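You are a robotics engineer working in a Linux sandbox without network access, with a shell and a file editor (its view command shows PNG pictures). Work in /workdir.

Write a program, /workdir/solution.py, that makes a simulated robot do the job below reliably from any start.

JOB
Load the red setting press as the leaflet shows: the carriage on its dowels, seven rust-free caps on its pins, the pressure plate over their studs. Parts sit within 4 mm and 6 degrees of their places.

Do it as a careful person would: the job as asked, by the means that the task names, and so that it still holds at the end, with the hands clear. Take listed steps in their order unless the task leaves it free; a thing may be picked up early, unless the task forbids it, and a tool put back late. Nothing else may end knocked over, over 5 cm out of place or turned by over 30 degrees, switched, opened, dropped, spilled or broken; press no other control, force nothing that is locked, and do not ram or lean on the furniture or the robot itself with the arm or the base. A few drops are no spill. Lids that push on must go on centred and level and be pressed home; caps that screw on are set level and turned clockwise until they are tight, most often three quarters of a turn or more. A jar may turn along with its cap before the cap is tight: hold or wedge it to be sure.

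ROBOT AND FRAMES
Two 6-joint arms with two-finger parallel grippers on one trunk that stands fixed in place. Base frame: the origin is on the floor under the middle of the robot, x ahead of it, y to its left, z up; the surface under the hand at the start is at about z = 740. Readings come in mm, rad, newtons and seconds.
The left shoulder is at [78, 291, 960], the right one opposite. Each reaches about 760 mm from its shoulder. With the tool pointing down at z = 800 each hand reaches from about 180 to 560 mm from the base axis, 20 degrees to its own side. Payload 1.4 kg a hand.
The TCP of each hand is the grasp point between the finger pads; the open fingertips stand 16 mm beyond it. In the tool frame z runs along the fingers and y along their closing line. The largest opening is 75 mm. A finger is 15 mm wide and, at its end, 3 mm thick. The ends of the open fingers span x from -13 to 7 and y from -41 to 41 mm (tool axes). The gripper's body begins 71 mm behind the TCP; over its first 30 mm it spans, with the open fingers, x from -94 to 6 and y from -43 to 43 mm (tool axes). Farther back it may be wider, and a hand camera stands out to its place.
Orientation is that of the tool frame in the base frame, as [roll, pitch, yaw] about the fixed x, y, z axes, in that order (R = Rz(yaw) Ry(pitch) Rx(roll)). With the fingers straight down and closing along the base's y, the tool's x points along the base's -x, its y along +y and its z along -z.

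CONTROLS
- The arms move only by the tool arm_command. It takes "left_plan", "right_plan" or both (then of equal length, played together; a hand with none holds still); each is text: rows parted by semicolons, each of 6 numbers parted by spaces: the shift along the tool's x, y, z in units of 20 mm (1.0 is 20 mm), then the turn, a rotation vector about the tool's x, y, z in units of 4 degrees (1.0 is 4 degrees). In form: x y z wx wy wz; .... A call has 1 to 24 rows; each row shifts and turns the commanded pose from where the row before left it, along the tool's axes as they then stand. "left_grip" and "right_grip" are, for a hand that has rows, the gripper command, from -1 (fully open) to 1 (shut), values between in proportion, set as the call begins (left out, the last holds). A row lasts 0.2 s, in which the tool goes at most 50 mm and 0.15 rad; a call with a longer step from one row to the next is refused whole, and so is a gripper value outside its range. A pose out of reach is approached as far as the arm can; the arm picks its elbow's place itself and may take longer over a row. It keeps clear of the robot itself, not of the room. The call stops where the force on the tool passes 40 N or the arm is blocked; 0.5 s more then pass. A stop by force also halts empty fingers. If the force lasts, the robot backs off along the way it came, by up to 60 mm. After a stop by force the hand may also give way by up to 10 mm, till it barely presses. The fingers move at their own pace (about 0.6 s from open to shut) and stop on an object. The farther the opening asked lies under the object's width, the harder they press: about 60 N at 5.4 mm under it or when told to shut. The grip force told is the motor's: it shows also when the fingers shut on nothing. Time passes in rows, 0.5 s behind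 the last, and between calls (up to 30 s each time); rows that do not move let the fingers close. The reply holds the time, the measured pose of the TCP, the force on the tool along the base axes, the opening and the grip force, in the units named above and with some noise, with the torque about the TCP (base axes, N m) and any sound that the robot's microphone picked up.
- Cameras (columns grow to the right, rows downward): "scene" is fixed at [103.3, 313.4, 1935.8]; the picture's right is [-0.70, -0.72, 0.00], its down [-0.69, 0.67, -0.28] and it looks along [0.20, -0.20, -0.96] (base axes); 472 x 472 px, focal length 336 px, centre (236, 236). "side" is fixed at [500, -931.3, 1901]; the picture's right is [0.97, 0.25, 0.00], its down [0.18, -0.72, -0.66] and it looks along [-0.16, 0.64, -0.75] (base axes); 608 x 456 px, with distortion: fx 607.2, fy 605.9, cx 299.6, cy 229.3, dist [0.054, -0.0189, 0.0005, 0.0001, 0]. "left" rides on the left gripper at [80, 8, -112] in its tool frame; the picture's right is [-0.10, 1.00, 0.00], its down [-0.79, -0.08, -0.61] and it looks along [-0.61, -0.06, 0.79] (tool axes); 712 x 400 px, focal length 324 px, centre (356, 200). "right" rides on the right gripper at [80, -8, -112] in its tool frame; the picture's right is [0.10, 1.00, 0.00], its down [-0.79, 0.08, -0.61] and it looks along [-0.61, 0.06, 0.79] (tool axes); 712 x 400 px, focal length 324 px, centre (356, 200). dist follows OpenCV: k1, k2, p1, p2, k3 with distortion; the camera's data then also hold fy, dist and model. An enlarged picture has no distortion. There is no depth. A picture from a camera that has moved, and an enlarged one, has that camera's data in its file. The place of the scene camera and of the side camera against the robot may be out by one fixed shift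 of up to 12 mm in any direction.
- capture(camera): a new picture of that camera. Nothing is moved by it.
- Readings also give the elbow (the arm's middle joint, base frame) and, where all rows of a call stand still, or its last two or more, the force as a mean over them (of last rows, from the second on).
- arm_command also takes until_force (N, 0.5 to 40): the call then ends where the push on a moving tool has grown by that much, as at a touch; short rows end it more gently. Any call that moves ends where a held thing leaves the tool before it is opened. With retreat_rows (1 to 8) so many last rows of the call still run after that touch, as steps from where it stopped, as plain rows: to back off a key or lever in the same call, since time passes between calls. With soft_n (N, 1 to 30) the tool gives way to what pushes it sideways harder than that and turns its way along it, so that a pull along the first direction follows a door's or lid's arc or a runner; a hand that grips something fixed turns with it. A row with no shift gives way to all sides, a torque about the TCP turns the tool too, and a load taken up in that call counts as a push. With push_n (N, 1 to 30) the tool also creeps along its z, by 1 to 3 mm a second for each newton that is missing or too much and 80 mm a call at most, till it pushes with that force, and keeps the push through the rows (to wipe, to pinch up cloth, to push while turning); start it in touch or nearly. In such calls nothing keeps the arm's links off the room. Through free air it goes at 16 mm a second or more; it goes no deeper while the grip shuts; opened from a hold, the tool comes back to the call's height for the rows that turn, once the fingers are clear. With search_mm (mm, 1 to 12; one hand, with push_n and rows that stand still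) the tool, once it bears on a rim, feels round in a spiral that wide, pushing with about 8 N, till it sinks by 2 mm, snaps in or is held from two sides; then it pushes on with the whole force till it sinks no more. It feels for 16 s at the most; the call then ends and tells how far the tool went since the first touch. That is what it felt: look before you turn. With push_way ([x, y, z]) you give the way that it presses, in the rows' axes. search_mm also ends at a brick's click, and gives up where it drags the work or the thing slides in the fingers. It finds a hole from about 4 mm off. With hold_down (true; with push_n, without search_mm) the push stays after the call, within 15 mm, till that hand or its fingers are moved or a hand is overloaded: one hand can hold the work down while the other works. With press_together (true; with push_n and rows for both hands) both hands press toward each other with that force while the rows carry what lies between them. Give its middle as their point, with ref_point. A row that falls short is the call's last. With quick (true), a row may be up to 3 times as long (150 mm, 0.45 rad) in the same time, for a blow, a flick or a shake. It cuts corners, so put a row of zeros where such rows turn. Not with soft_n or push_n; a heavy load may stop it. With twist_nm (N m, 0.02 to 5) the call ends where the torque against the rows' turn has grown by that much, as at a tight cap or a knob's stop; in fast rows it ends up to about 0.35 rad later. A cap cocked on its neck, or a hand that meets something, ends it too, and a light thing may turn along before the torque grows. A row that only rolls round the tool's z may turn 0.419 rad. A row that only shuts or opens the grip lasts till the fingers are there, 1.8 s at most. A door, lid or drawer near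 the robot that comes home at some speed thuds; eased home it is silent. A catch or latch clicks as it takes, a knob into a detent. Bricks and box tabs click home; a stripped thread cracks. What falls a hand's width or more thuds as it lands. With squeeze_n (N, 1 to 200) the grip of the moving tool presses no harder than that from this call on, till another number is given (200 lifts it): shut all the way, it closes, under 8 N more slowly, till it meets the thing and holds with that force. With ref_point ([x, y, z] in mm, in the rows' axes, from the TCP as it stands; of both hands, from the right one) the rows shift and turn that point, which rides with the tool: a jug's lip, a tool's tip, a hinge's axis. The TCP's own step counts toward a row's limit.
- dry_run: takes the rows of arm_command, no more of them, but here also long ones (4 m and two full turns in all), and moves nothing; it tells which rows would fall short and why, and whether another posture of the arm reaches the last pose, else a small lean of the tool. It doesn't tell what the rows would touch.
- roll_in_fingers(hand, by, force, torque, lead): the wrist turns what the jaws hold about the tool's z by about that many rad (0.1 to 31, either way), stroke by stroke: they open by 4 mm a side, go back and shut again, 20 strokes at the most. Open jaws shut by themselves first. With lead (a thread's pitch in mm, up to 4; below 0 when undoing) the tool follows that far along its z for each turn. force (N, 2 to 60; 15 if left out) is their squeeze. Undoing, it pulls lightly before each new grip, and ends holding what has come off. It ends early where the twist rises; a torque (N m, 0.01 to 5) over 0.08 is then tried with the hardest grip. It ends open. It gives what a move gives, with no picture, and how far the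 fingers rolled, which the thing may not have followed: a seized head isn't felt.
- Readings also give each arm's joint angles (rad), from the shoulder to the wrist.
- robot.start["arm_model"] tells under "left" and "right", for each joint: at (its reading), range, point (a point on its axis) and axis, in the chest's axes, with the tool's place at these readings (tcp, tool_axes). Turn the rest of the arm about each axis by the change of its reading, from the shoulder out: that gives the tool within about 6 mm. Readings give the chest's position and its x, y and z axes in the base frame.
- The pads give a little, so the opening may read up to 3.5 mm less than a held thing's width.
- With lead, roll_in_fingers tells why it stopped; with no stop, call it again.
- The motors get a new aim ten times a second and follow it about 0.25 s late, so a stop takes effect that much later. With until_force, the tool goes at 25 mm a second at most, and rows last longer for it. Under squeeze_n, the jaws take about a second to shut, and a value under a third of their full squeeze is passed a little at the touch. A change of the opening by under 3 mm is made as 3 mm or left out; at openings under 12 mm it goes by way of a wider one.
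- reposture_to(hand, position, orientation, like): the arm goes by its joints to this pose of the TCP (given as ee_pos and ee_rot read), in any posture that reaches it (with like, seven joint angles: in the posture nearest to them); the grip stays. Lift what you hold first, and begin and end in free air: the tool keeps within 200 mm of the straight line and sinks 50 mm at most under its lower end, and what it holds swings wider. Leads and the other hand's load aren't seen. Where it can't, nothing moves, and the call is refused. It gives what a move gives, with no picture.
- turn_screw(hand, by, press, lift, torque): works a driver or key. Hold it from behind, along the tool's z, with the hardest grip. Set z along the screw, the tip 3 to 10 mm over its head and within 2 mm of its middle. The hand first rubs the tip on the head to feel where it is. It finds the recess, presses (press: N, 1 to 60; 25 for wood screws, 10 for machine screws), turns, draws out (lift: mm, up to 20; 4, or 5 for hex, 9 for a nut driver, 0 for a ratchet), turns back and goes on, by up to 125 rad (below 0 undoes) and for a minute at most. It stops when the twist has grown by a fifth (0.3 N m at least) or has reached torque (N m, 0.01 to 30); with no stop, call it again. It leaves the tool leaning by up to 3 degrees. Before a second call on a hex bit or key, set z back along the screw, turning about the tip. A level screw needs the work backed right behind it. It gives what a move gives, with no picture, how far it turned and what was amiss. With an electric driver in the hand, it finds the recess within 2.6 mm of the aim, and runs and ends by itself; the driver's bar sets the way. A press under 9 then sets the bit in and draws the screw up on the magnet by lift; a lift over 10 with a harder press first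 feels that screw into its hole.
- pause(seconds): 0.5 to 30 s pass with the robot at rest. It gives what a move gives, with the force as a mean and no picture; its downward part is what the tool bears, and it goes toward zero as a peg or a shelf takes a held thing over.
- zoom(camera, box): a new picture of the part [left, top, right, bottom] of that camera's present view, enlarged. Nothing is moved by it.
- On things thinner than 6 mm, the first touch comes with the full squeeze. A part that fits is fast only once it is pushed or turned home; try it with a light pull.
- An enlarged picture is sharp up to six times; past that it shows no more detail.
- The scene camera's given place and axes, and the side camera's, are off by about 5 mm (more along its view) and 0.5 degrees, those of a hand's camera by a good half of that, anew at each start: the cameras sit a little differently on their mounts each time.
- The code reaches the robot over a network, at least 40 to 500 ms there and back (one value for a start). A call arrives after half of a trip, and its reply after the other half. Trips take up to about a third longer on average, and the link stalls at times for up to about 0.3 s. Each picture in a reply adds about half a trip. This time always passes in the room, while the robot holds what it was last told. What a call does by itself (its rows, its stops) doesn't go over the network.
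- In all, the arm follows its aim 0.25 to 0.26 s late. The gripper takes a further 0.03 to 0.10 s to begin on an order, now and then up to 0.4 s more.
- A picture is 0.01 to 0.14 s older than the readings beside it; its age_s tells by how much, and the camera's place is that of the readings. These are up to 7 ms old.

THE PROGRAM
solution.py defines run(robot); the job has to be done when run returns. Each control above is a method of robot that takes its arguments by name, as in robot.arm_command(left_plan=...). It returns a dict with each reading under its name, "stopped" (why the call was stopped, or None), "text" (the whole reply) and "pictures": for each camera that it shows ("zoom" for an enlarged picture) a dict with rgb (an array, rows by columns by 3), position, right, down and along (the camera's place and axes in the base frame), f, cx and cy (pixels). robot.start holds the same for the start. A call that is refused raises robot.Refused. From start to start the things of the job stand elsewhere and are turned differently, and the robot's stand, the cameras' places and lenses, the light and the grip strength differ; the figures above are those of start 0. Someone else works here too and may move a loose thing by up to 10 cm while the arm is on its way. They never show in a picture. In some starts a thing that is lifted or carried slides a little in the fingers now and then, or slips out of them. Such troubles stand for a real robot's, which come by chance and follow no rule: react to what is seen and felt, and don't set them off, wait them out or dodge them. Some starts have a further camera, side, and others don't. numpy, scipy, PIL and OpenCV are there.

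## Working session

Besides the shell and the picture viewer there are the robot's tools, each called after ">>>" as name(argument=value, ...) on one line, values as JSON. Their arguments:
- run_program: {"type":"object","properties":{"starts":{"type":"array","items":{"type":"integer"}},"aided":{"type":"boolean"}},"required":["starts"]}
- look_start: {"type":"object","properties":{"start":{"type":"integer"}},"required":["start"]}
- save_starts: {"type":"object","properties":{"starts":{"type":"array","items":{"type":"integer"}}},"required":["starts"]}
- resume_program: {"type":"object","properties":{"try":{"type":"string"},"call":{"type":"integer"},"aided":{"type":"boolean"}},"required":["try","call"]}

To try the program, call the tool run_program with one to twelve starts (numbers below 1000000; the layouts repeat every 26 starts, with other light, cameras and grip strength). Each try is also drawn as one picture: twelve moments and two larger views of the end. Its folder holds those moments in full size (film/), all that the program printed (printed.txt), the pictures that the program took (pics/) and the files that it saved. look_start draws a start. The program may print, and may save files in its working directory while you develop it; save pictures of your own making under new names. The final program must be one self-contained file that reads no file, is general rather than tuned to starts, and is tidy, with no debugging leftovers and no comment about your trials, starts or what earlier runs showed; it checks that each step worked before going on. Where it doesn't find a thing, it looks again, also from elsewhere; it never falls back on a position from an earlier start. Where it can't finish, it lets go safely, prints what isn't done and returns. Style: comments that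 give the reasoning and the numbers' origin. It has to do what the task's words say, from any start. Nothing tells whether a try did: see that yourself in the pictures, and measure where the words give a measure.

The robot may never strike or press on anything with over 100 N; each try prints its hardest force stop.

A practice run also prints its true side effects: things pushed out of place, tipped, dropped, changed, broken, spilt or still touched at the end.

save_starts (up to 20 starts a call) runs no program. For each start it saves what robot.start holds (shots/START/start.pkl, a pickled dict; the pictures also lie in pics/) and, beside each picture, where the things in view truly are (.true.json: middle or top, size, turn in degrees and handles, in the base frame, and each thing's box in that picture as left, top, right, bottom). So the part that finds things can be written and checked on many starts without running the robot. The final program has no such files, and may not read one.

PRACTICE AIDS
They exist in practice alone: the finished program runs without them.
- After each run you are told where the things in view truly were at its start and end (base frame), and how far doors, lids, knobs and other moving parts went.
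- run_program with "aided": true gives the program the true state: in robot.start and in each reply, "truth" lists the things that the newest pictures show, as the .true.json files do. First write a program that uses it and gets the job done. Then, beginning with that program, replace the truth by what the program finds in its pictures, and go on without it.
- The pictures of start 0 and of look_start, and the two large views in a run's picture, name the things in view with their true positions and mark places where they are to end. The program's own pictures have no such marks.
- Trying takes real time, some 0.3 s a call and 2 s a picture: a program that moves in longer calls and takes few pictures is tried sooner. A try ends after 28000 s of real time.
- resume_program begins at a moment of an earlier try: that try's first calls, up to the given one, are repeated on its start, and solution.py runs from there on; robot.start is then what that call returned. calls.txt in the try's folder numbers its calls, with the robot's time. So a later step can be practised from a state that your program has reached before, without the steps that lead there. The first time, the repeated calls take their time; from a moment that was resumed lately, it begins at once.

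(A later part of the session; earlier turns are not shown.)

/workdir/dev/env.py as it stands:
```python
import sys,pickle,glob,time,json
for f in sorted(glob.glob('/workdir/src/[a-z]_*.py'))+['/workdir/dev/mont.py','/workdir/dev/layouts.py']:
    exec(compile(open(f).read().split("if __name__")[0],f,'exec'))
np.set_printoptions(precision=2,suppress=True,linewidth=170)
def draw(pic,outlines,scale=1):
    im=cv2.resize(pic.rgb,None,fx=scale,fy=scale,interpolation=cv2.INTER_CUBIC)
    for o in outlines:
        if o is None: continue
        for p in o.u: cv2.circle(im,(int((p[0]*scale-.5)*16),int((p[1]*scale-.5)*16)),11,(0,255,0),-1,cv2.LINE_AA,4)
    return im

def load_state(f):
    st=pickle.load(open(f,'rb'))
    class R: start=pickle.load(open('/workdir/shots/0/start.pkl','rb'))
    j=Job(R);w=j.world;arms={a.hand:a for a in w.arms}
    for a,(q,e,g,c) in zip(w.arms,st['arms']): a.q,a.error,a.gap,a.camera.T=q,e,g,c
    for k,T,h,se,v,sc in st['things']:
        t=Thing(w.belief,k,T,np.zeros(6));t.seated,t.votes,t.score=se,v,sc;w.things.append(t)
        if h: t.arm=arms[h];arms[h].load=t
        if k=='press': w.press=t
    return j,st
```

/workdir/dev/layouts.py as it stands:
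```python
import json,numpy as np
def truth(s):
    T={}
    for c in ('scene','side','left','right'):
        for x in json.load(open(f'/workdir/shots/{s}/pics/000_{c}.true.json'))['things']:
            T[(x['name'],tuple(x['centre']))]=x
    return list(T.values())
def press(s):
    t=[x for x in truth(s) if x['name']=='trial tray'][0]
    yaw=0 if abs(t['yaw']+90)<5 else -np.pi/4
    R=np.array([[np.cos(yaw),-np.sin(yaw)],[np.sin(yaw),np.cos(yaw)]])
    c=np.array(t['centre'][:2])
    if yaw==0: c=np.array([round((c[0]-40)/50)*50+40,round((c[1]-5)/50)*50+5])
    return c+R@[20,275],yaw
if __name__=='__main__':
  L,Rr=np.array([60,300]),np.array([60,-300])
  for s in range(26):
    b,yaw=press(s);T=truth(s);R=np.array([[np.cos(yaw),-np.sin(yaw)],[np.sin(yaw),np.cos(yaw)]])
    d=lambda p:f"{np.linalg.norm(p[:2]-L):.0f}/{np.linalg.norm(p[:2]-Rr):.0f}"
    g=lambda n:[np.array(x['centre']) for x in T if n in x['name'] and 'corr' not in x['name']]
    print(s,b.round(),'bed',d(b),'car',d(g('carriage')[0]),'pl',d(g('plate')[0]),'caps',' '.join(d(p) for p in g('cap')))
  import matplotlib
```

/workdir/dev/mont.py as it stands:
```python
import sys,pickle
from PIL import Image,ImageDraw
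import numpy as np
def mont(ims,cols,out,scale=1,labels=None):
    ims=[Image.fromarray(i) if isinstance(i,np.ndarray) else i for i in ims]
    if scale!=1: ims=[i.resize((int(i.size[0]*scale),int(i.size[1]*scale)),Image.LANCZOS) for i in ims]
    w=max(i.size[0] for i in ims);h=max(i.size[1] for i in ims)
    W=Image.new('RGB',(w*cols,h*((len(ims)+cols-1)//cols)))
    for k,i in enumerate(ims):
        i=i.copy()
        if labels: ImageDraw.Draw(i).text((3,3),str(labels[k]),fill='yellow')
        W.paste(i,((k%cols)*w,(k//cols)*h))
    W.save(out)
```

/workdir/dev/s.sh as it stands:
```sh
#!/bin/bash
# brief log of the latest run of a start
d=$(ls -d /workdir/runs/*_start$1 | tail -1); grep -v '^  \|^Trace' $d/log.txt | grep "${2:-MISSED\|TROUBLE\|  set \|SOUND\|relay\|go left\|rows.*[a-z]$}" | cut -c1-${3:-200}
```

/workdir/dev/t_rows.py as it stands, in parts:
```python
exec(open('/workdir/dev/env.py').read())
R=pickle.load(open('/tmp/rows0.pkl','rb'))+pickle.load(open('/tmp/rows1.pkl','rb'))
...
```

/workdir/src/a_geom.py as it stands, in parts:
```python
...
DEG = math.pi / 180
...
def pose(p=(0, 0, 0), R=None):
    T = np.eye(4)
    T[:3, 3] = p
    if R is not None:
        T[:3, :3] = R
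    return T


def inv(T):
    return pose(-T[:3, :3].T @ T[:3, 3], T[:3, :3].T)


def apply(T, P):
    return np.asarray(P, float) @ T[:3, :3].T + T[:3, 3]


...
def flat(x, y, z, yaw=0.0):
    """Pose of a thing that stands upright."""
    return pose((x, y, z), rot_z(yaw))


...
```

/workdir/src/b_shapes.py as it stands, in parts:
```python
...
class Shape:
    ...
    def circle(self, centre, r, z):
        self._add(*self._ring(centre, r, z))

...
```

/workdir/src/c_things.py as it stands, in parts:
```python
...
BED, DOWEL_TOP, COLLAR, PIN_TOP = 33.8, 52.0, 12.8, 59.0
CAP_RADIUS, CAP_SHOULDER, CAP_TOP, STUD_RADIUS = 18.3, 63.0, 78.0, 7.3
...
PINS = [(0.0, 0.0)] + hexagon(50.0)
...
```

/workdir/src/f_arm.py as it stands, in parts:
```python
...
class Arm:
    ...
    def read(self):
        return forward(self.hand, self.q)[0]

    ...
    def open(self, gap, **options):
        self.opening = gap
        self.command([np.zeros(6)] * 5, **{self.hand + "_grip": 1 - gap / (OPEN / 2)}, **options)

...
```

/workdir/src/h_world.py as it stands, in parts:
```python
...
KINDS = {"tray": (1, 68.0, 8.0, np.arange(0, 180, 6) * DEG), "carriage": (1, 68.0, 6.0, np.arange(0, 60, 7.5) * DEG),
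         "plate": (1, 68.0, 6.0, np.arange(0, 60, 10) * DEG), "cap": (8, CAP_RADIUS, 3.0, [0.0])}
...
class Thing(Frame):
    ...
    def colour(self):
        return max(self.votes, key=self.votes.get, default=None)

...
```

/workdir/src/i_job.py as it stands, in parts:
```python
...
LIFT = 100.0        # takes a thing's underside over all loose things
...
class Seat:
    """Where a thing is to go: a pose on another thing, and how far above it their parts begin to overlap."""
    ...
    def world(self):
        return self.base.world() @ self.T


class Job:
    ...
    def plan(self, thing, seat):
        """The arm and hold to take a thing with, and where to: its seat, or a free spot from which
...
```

```bash
cd /workdir && dev/s.sh 104; grep -v '^  \|^Trace' runs/015_start104/log.txt | tail -14 | cut -c1-200; echo; dev/s.sh 105;  dev/s.sh 105 'inspected.*8[026][367]' 170
```

```text
[49]   pic37 left press12:0.85/0.3/1 | no: car:0.13/0.7/4 pla:0.74/0.1/0 MISSED carri14
[49] TROUBLE the carriage is not where it was
[108]   set [-0.3  0.   1.1] yaw 0.2 lean 0.2 tilt 22 head -46
[125]   pic71 right tray13:0.91/0.7/9 brigh16:0.79/0.8/5 olive17:0.77/0.1/4 blue18:0.81/0.9/4 rusty19:0.80/0.2/0 brigh20:0.80/1.0/4 brigh21:0.82/0.8/5 olive22:0.97/0.4/3 | no: pre:0.95/0.0/0 cap:0.33/
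[151]   set [ 1.  -0.6  0.4] yaw -30.2 lean 1.2 tilt 24 head 39
[198]   set [ 0.7  0.2 -0.1] yaw 60.2 lean 0.9 tilt 25 head -21
[238]   set [ 0.5 -1.5  0. ] yaw 170.3 lean 1.2 tilt 30 head 49
[263]   pic121 fixed press12:0.73/0.9/1 carri23:0.77/0.6/1 plate15:0.90/0.5/0 tray13:0.89/0.3/2 blue18:0.86/0.8/0 rusty19:0.87/0.7/0 olive22:0.86/0.8/0 | no: cap:0.37/0.7/7 MISSED olive17
[276]   pic127 fixed press12:0.70/0.6/2 carri23:0.74/0.6/1 blue18:0.85/0.8/0 olive22:0.84/0.8/0 | no: cap:0.31/0.6/1 MISSED olive17
[276]   pic128 fixed press12:0.64/0.6/1 carri23:0.76/0.6/0 plate15:0.89/0.9/0 blue18:0.86/0.8/0 olive22:0.88/0.8/0 | no: cap:0.31/0.7/0 MISSED olive17
[276]   pic130 fixed press12:0.60/0.4/2 carri23:0.69/0.3/0 tray13:0.88/0.3/0 blue18:0.84/0.8/0 rusty19:0.83/0.7/0 olive22:0.87/0.8/0 | no: cap:0.32/0.6/0 MISSED olive17
[276]   pic131 fixed press12:0.62/0.5/1 carri23:0.75/0.6/0 tray13:0.95/0.2/0 blue18:0.86/0.8/0 rusty19:0.88/0.7/0 olive22:0.86/0.8/0 | no: cap:0.33/0.7/0 MISSED olive17
[320]   set [ 0.6 -0.1  0.2] yaw -60.1 lean 0.7 tilt 38 head 19
[359]   set [-0.5 -0.8  0.9] yaw 40.0 lean 1.3 tilt 29 head -51
[406]   set [-0.1 -0.1  0.6] yaw 40.0 lean 1.0 tilt 28 head 49
[460]   set [-1.4 -0.2  0.5] yaw 139.9 lean 0.8 tilt 54 head 19
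[479]     left rows 9 {} F [ 0.9  0.2 -1.2] gap 0.0 stopped in row 6 (left hand): the held thing left the tool; the commanded pose is now the measured one
[479]     go left [-1.2 -0.7 24.5] [0.  0.2 0. ] F [ 0.9  0.2 -1.2]
[479] TROUBLE the hand was stopped (stopped in row 6 (left hand): the held thing left the tool; the commanded pose is now the measured one)
[466] inspected plate15 True [ 97.1 394.1  -0.7] yaw 32.6 lean 0.2 TRUE pressu [501.0, 421.0, 758.0] y63.0 t0
[466] plan plate15 [ 97.1 394.1  -0.7] yaw 32.6 lean 0.2 cost 0.3 left tilt 25 head 2 direct
[466] take plate15
[467]     left rows 5 {'left_grip': -0.33333333333333326} F [-0.6 -0.2 -0.8] gap 50.1 
[470]   pic180 left plate15:0.74/0.5/2 | no: pre:0.96/0.0/2 
[472]   pic181 left plate15:0.70/0.7/2 | no: pre:0.82/0.1/3 
[475]   pic182 left plate15:0.65/0.8/3 | no:  
[478]     left rows 5 {'left_grip': 1.0} F [-0.5 -0.1  0.5] gap 29.3 
[479]     left rows 9 {} F [ 0.9  0.2 -1.2] gap 0.0 stopped in row 6 (left hand): the held thing left the tool; the commanded pose is now the measured one
[479]     go left [-1.2 -0.7 24.5] [0.  0.2 0. ] F [ 0.9  0.2 -1.2]
[479] TROUBLE the hand was stopped (stopped in row 6 (left hand): the held thing left the tool; the commanded pose is now the measured one)
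[479] Traceback (most recent call last):
<run_path>.Trouble: the hand was stopped (stopped in row 6 (left hand): the held thing left the tool; the commanded pose is now the measured one)


[54]   set [-0.7 -0.9  0.9] yaw 0.1 lean 0.1 tilt 26 head 50
[105]     go left [-0.1 -1.2 -0.8] [-0.3  0.1  0. ] F [1.5 0.6 3. ]
[108]   set [0.8 0.7 0.1] yaw -30.1 lean 1.0 tilt 41 head 50
[146]     go left [-0.7 -0.  -1.4] [0.2 0.  0.1] F [-1.7  0.7 -2.7]
[158]   set [-0.4 -0.3 -0.2] yaw 99.9 lean 0.7 tilt 25 head -10
[211]   set [-0.8 -1.4  0.3] yaw -49.9 lean 0.3 tilt 40 head 40
[250]   set [ 0.  -0.6  0.1] yaw 30.2 lean 0.6 tilt 43 head 50
[296]   set [-0.2  0.5  0.7] yaw 79.8 lean 1.1 tilt 29 head -20
[329]   set [-0.3 -0.3  0.6] yaw 40.0 lean 1.2 tilt 29 head -20
[377]     go left [-0.  -0.9 -0.7] [-0. -0. -0.] F [-1.3 -2.1  1. ]
[380]   set [ 0.1 -0.9  1. ] yaw 90.0 lean 1.6 tilt 32 head 40
[383]   pic103 right press12:0.84/0.5/5 carri14:0.86/0.2/3 olive18:0.70/0.5/0 olive19:0.82/0.7/1 olive21:0.82/0.8/0 blue22:0.76/0.6/0 brigh23:0.83/0.3/0 brigh25:0.81/1.0/1 | no: tra:0.90/0.1/1 cap:0.4
[394]   pic105 left plate15:0.77/0.5/2 | no: cap:0.37/0.7/5 MISSED brigh17
[419]   set [ 0.  -0.1 -1.2] yaw -59.9 lean 0.1 tilt 31 head -30
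[56] inspected carri14 True [-0.6 -0.5 35. ] yaw 0.2 lean 0.1 TRUE settin [505.0, 130.0, 803.0] y-90.0 t0
[110] inspected blue22 True [ 0.4 -0.1 48.1] yaw -29.8 lean 1.4 TRUE blue d [506.0, 130.0, 826.0] y-113.0 t0
[161] inspected olive18 True [42.4 24.4 47.8] yaw 100.1 lean 0.7 TRUE olive  [548.0, 154.0, 826.0] y-123.0 t0
[214] inspected olive21 True [ -0.4 -51.9  48. ] yaw -49.6 lean 0.8 TRUE olive  [505.0, 79.0, 826.0] y39.0 t0
[252] inspected olive19 True [-43.6  23.7  47.8] yaw 30.4 lean 1.0 TRUE olive  [462.0, 154.0, 826.0] y-81.0 t0
[298] inspected brigh24 True [ 43.5 -25.4  48.2] yaw 80.1 lean 1.0 TRUE bright [549.0, 105.0, 826.0] y138.0 t0
[331] inspected brigh23 True [-0.8 48.9 48.6] yaw 40.2 lean 1.0 TRUE bright [505.0, 179.0, 826.0] y-84.0 t0
[383] inspected brigh25 True [-43.5 -26.8  48.7] yaw 90.3 lean 1.6 TRUE bright [462.0, 104.0, 826.0] y-74.0 t0
[421] inspected plate15 True [ -0.6  -0.8 109.7] yaw -59.6 lean 0.1 TRUE pressu [505.0, 129.0, 867.0] y-150.0 t0
```

View /workdir/runs/015_start105/film.png

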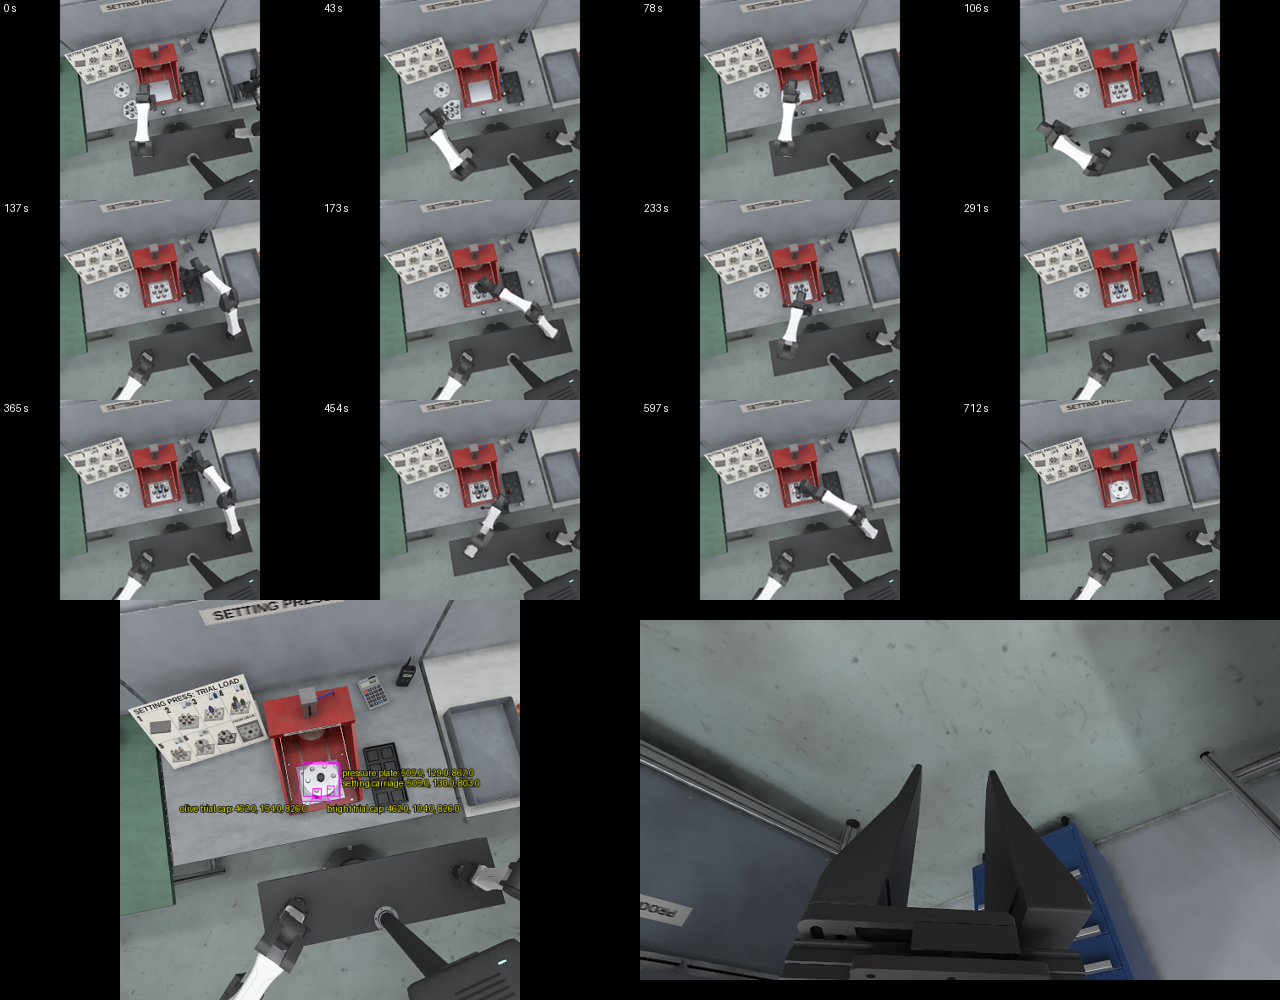

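```bash
cd /workdir && cat > dev/crop.py <<'E'
import sys,pickle,glob,cv2,numpy as np
exec(open('/workdir/dev/mont.py').read())
d=sorted(glob.glob(f'/workdir/runs/*_start{sys.argv[1]}'))[-1]
P={p[0]:p for p in pickle.load(open(d+'/pics.pkl','rb'))};ims=[]
for a in sys.argv[2:]:
    n,k=map(int,a.split(':'));_,cam,j,good,bad=P[n];im=cv2.imdecode(j,1)[...,::-1].copy();u=(good+bad)[k]
    c=(u.min(0)+u.max(0))/2;h=np.ptp(u,axis=0).max()/2+8;s=560/(2*h)
    M=np.array([[s,0,280-s*(c[0]-.5)-.5],[0,s,280-s*(c[1]-.5)-.5]]);im=cv2.warpAffine(im,M,(560,560),flags=cv2.INTER_CUBIC)
    im=(255*(im/255)**.7).astype(np.uint8)
    for p in (u-c)*s+279.5: cv2.circle(im,(int(p[0]*16),int(p[1]*16)),18,(255,0,0),-1,cv2.LINE_AA,4)
    ims.append(im)
mont(ims,min(3,len(ims)),'/tmp/a.png',1)
E
dev/s.sh 105 'held' | head -4;  dev/s.sh 105 '\[\(7[0-9]\|8[0-9]\|110\|29[0-9]\)\].*pic' 130
```

```text
[40]   held [10.5  0.  33.6] lean 0.5 F [-1.2  0.  -4.5] gap 26.8
[80]   held [48.6  0.8 63.4] lean 4.0 F [ 0.9  0.  -2.2] gap 14.0
[129]   held [29.1 -0.3 75. ] lean 1.8 F [ 0.6  0.  -3.1] gap 14.0
[182]   held [42.1 -1.  68.3] lean 0.4 F [-0.7  0.2 -2.8] gap 14.0
[70]   pic32 right press12:0.94/0.4/1 olive19:0.70/0.5/4 rusty20:0.73/0.2/1 olive21:0.68/0.6/1 blue22:0.70/0.7/7 | no:  
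[74]   pic33 right press12:0.93/0.3/0 tray13:0.95/0.3/2 olive19:0.79/0.7/3 rusty20:0.78/0.3/2 olive21:0.62/0.5/1 blue22:0.67/0.6/1
[80]   pic34 right blue22:0.78/0.7/11 press12:0.87/0.4/7 olive18:0.85/0.7/1 | no:  
[84]   pic35 right blue22:0.82/0.8/0 press12:0.81/0.3/3 | no: car:0.85/0.0/1 
[86]   pic36 right blue22:0.73/0.8/1 press12:0.78/0.3/6 carri14:0.81/0.2/2 | no:  
[89]   pic37 right blue22:0.72/0.8/1 press12:0.75/0.3/1 carri14:0.81/0.4/1 | no:  
[110]   pic40 right press12:0.79/0.4/3 carri14:0.80/0.6/1 blue22:0.74/0.8/1 | no:  
[292]   pic81 left brigh24:0.85/0.4/0 press12:0.67/0.3/0 olive18:0.78/0.7/1 olive21:0.83/0.8/4 blue22:0.83/0.6/3 | no: car:0.98/0.
[295]   pic82 left press12:0.68/0.3/1 olive18:0.80/0.7/2 olive21:0.82/0.8/3 blue22:0.84/0.6/2 brigh24:0.83/0.6/3 | no: car:0.98/0.
[298]   pic83 left press12:0.75/0.4/3 tray13:0.92/0.2/1 olive18:0.87/0.7/2 rusty20:0.83/0.3/0 olive21:0.82/0.8/0 blue22:0.81/0.7/1
```

```bash
cd /workdir && python3 dev/crop.py 105 34:0 35:0 40:2 81:0 32:3 37:0
```

```text
(no output)
```

View /tmp/a.png

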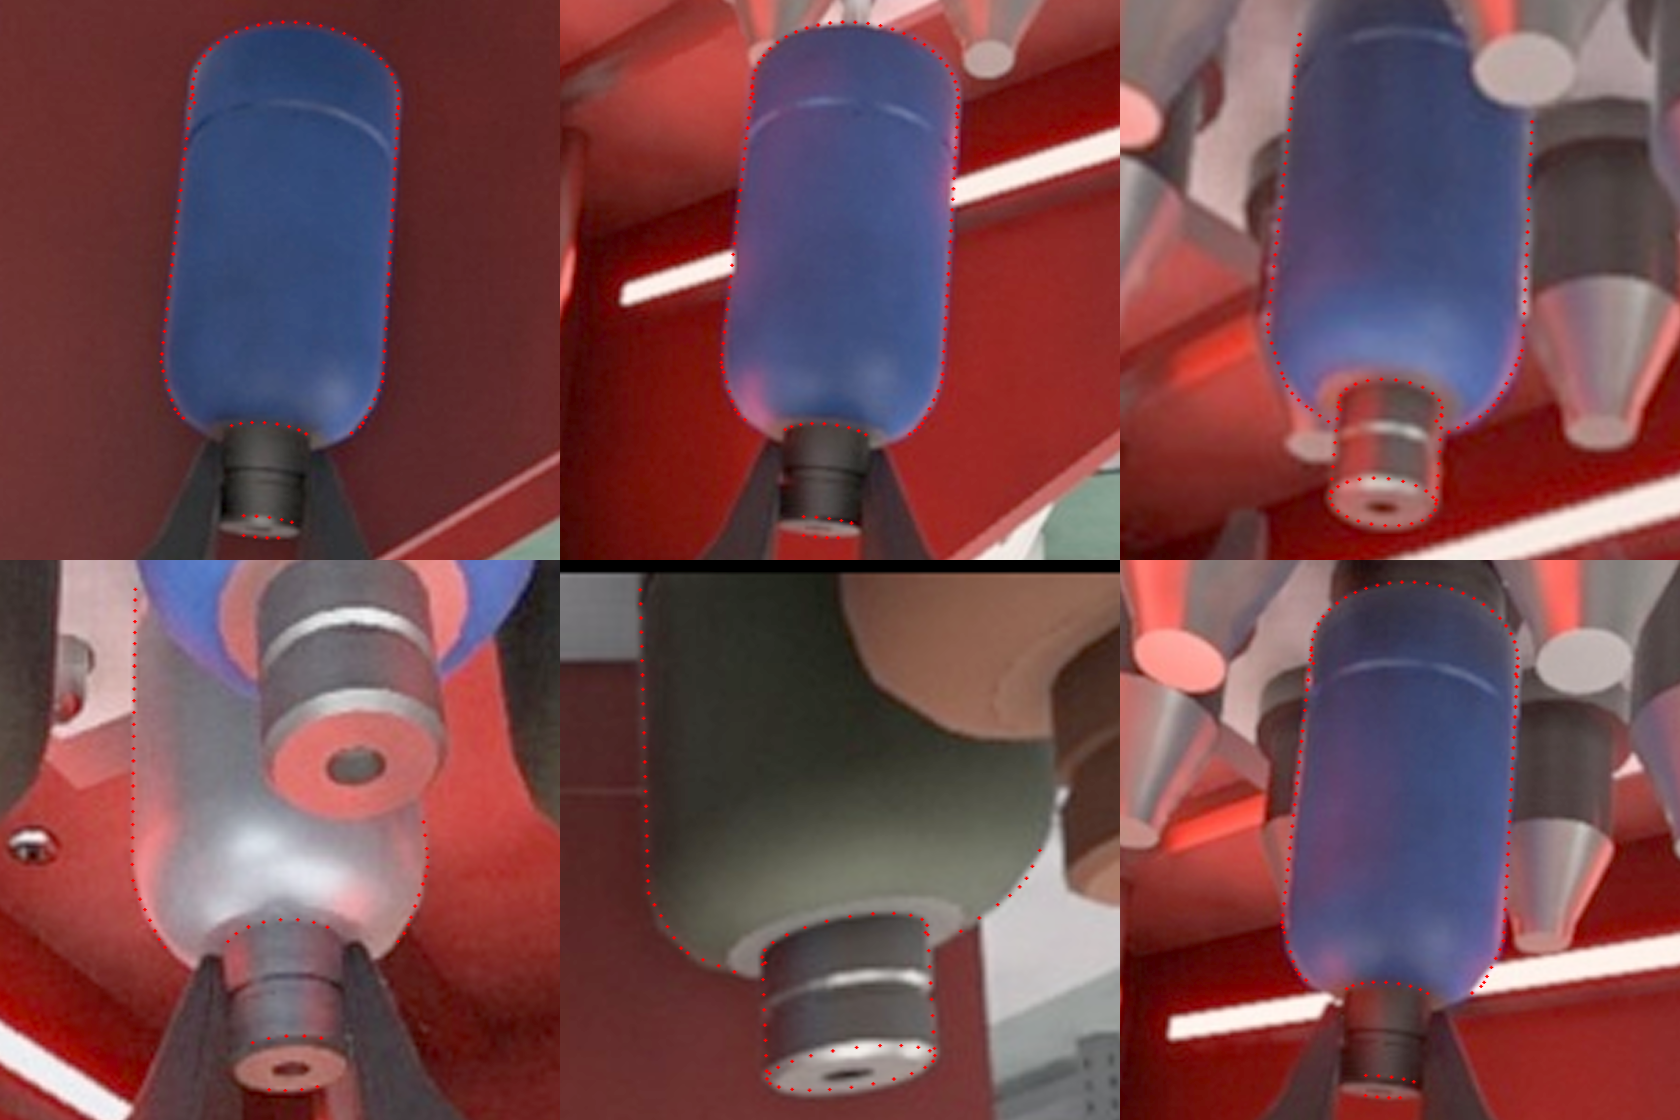

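```bash
cd /workdir && dev/s.sh 104 'carri.*yaw' 150 | head -6; cat > dev/t_plan.py <<'E'
exec(open('/workdir/dev/env.py').read())
def make(s):
    class R: start=pickle.load(open(f'/workdir/shots/{s}/start.pkl','rb'))
    j=Job(R);w=j.world;T=truth(s);b,yaw=press(s)
    if yaw: b={7:np.array([404,-318]),17:np.array([468,-233])}[s]
    else: b=b+[-5,0]
    w.press=Thing(w.belief,'press',flat(*b,740,yaw),np.zeros(6));w.things.append(w.press);seen=set()
    for x in T:
        k=x['name'].split()[-1]
        if k in KINDS and (k,x['centre'][0]//4,x['centre'][1]//4) not in seen and not any(t.kind==k and np.linalg.norm(t.T[:2,3]-x['centre'][:2])<5 for t in w.things):
            t=Thing(w.belief,k,flat(*x['centre'][:2],x['foot_top_z'][0],(x['yaw']+90)*DEG),np.zeros(6));t.score=.9
            if k=='cap': t.votes={x['name'].split()[0].replace('corroded','rusty'):1}
            w.things.append(t)
    return j
def tl(T): return math.degrees(math.atan2(-T[2,0],-T[2,2]))
def sim(s):
    j=make(s);w=j.world;out=[];t0=time.time()
    def do(kind,col,seat):
        txt=''
        for _ in range(3):
            th=[t for t in w.things if t.kind==kind and t.colour()==col and not t.seated]
            if not th: out.append('none');return
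            P=[j.plan(t,seat) for t in th];i=int(np.argmin([p[0] for p in P]));c,a,G,goal=P[i][:4];t=th[i]
            txt+=f"{a.hand[0].upper()}{tl(t.T@G):.0f}:{c:.0f}"+('' if goal is seat else '>')
            if not np.isfinite(c): txt='INF'+str(apply(inv(w.press.T),t.T[:3,3])[:2].round().astype(int).tolist());goal=seat
            t.T=goal.world()
            if goal is seat: t.seated=True;out.append(txt);return t
    car=do('carriage',None,Seat(w.press,pose((0,0,BED)),18,LIFT))
    for col,pins in (("blue", (0,)), ("olive", (1, 5, 3)), ("bright", (6, 2, 4))):
        for p in pins: do('cap',col,Seat(car,pose((*PINS[p],COLLAR)),46,92.))
    do('plate',None,Seat(car,pose((0,0,COLLAR+CAP_SHOULDER)),15,40.))
    print(s,' '.join(out),f'{time.time()-t0:.0f}s',flush=True)
if __name__=='__main__':
    for s in map(int,sys.argv[1:]): sim(s)
E
export OMP_NUM_THREADS=1 OPENBLAS_NUM_THREADS=1; (timeout 570 python3 dev/t_plan.py $(seq 0 2 25) & timeout 570 python3 dev/t_plan.py $(seq 1 2 25); wait) | sort -n
```

```text
[25]   found carri14 0.88 [-109.4  290.8    0.6] yaw -19.2 lean 0.0
[39] plan carri14 [-109.5  291.1    0.3] yaw -19.2 lean 0.1 cost 2.7 left tilt 15 head -79 direct
[46] inspected carri14 True [-109.6  291.1    0.5] yaw -19.2 lean 0.1 TRUE settin [296.0, 318.0, 769.0] y-109.0 t0
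[46] plan carri14 [-109.6  291.1    0.5] yaw -19.2 lean 0.1 cost 2.4 left tilt 15 head -79 direct
[70]   found carri23 0.87 [-97.4 355.8   0.3] yaw -21.7 lean 0.0
[70] plan carri23 [-97.4 355.8   0.3] yaw -21.7 lean 0.0 cost 1.5 left tilt 20 head -72 direct
0 L15:3 R25:0 L25:0 R25:1 R40:1 R30:0 L25:0 L55:3 L25:0 10s
1 L25:2 R45:2 L25:0 R40:1 R50:2 L30:0 L30:0 R35:1 L30:0 7s
2 L20:2 R50:2 R25:0 L25:0 L50:3 R30:0 R25:1 R45:2 L25:0 10s
3 L20:1 INF[195, -170] L30:0 R25:0 R30:0 L35:1 R40:1 R45:1 L25:0 8s
4 L15:2 L25:0 L25:0 L50:2 L55:2 L25:0 L20:1 L35:1 L35:1 9s
5 L15:1 L55:4 L25:0 L20:1 L45:2 L35:1 L40:1 L-0:2 L30:1 7s
6 L25:9>L40:4 R35:1 R45:1 R35:0 R35:1 R40:1 R60:5 R65:11 L50:2 9s
7 R40:6 R50:4 R25:0 R20:0 R25:1 R25:0 R20:1 INF[-47, -167] R45:2 8s
8 L20:1 R40:1 L25:0 L25:0 R40:1 L25:0 L25:0 R30:0 L25:0 10s
9 L20:2 R45:1 R30:0 L30:0 R40:1 R25:0 R45:1 R50:2 L25:0 9s
10 L20:1 L35:1 L35:0 R40:1 R50:2 L35:1 L20:1 R55:3 L20:0 10s
11 L20:1 R40:1 L30:0 L35:1 R40:1 R25:0 L25:0 R55:2 L25:0 9s
12 L20:1 R40:1 L30:0 R35:1 R35:1 R45:1 R50:3 R55:3 L30:0 7s
13 L20:1 R45:1 L30:0 R35:1 L40:1 R25:0 L25:0 R45:2 L25:0 9s
14 L20:4 R55:4 L35:1 R30:0 R30:0 L35:1 R45:1 R60:7 L30:1 7s
15 L20:2 L25:0 L25:0 R40:1 R25:1 R30:0 L25:0 R45:1 L25:0 9s
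16 L20:7>L25:1 R55:2 L35:1 R30:0 R55:2 R40:1 L30:0 R25:0 L30:0 11s
17 L40:12>R35:3 R25:0 R25:0 R20:0 R20:0 R25:1 L55:3 R-0:3 INF[97, 284] 10s
18 L15:2 R65:4 L25:1 R40:1 R50:2 L25:0 L5:1 L45:2 L20:0 9s
19 L20:1 R25:0 R30:0 R25:0 R35:1 R25:1 R30:1 R50:2 L25:0 8s
20 L20:1 R45:1 L20:1 R40:1 R50:2 L25:0 L45:1 R50:2 L25:0 8s
21 L20:1 L25:0 L20:1 R55:3 R60:7 L25:0 L45:1 L45:1 L30:1 10s
22 L15:2 R25:0 L25:0 R30:0 R25:0 R25:0 L40:1 R-0:4 L25:0 10s
23 L15:3 R25:0 R40:1 R35:1 R-0:10>L5:1 R25:0 R30:1 L-0:2 L20:0 12s
24 L5:9 R50:2 L25:0 R25:0 L40:1 R25:0 R25:0 L45:1 L25:0 10s
25 L15:2 R35:0 R45:1 R45:1 R40:1 L25:0 L15:1 L40:2 L20:0 10s
```

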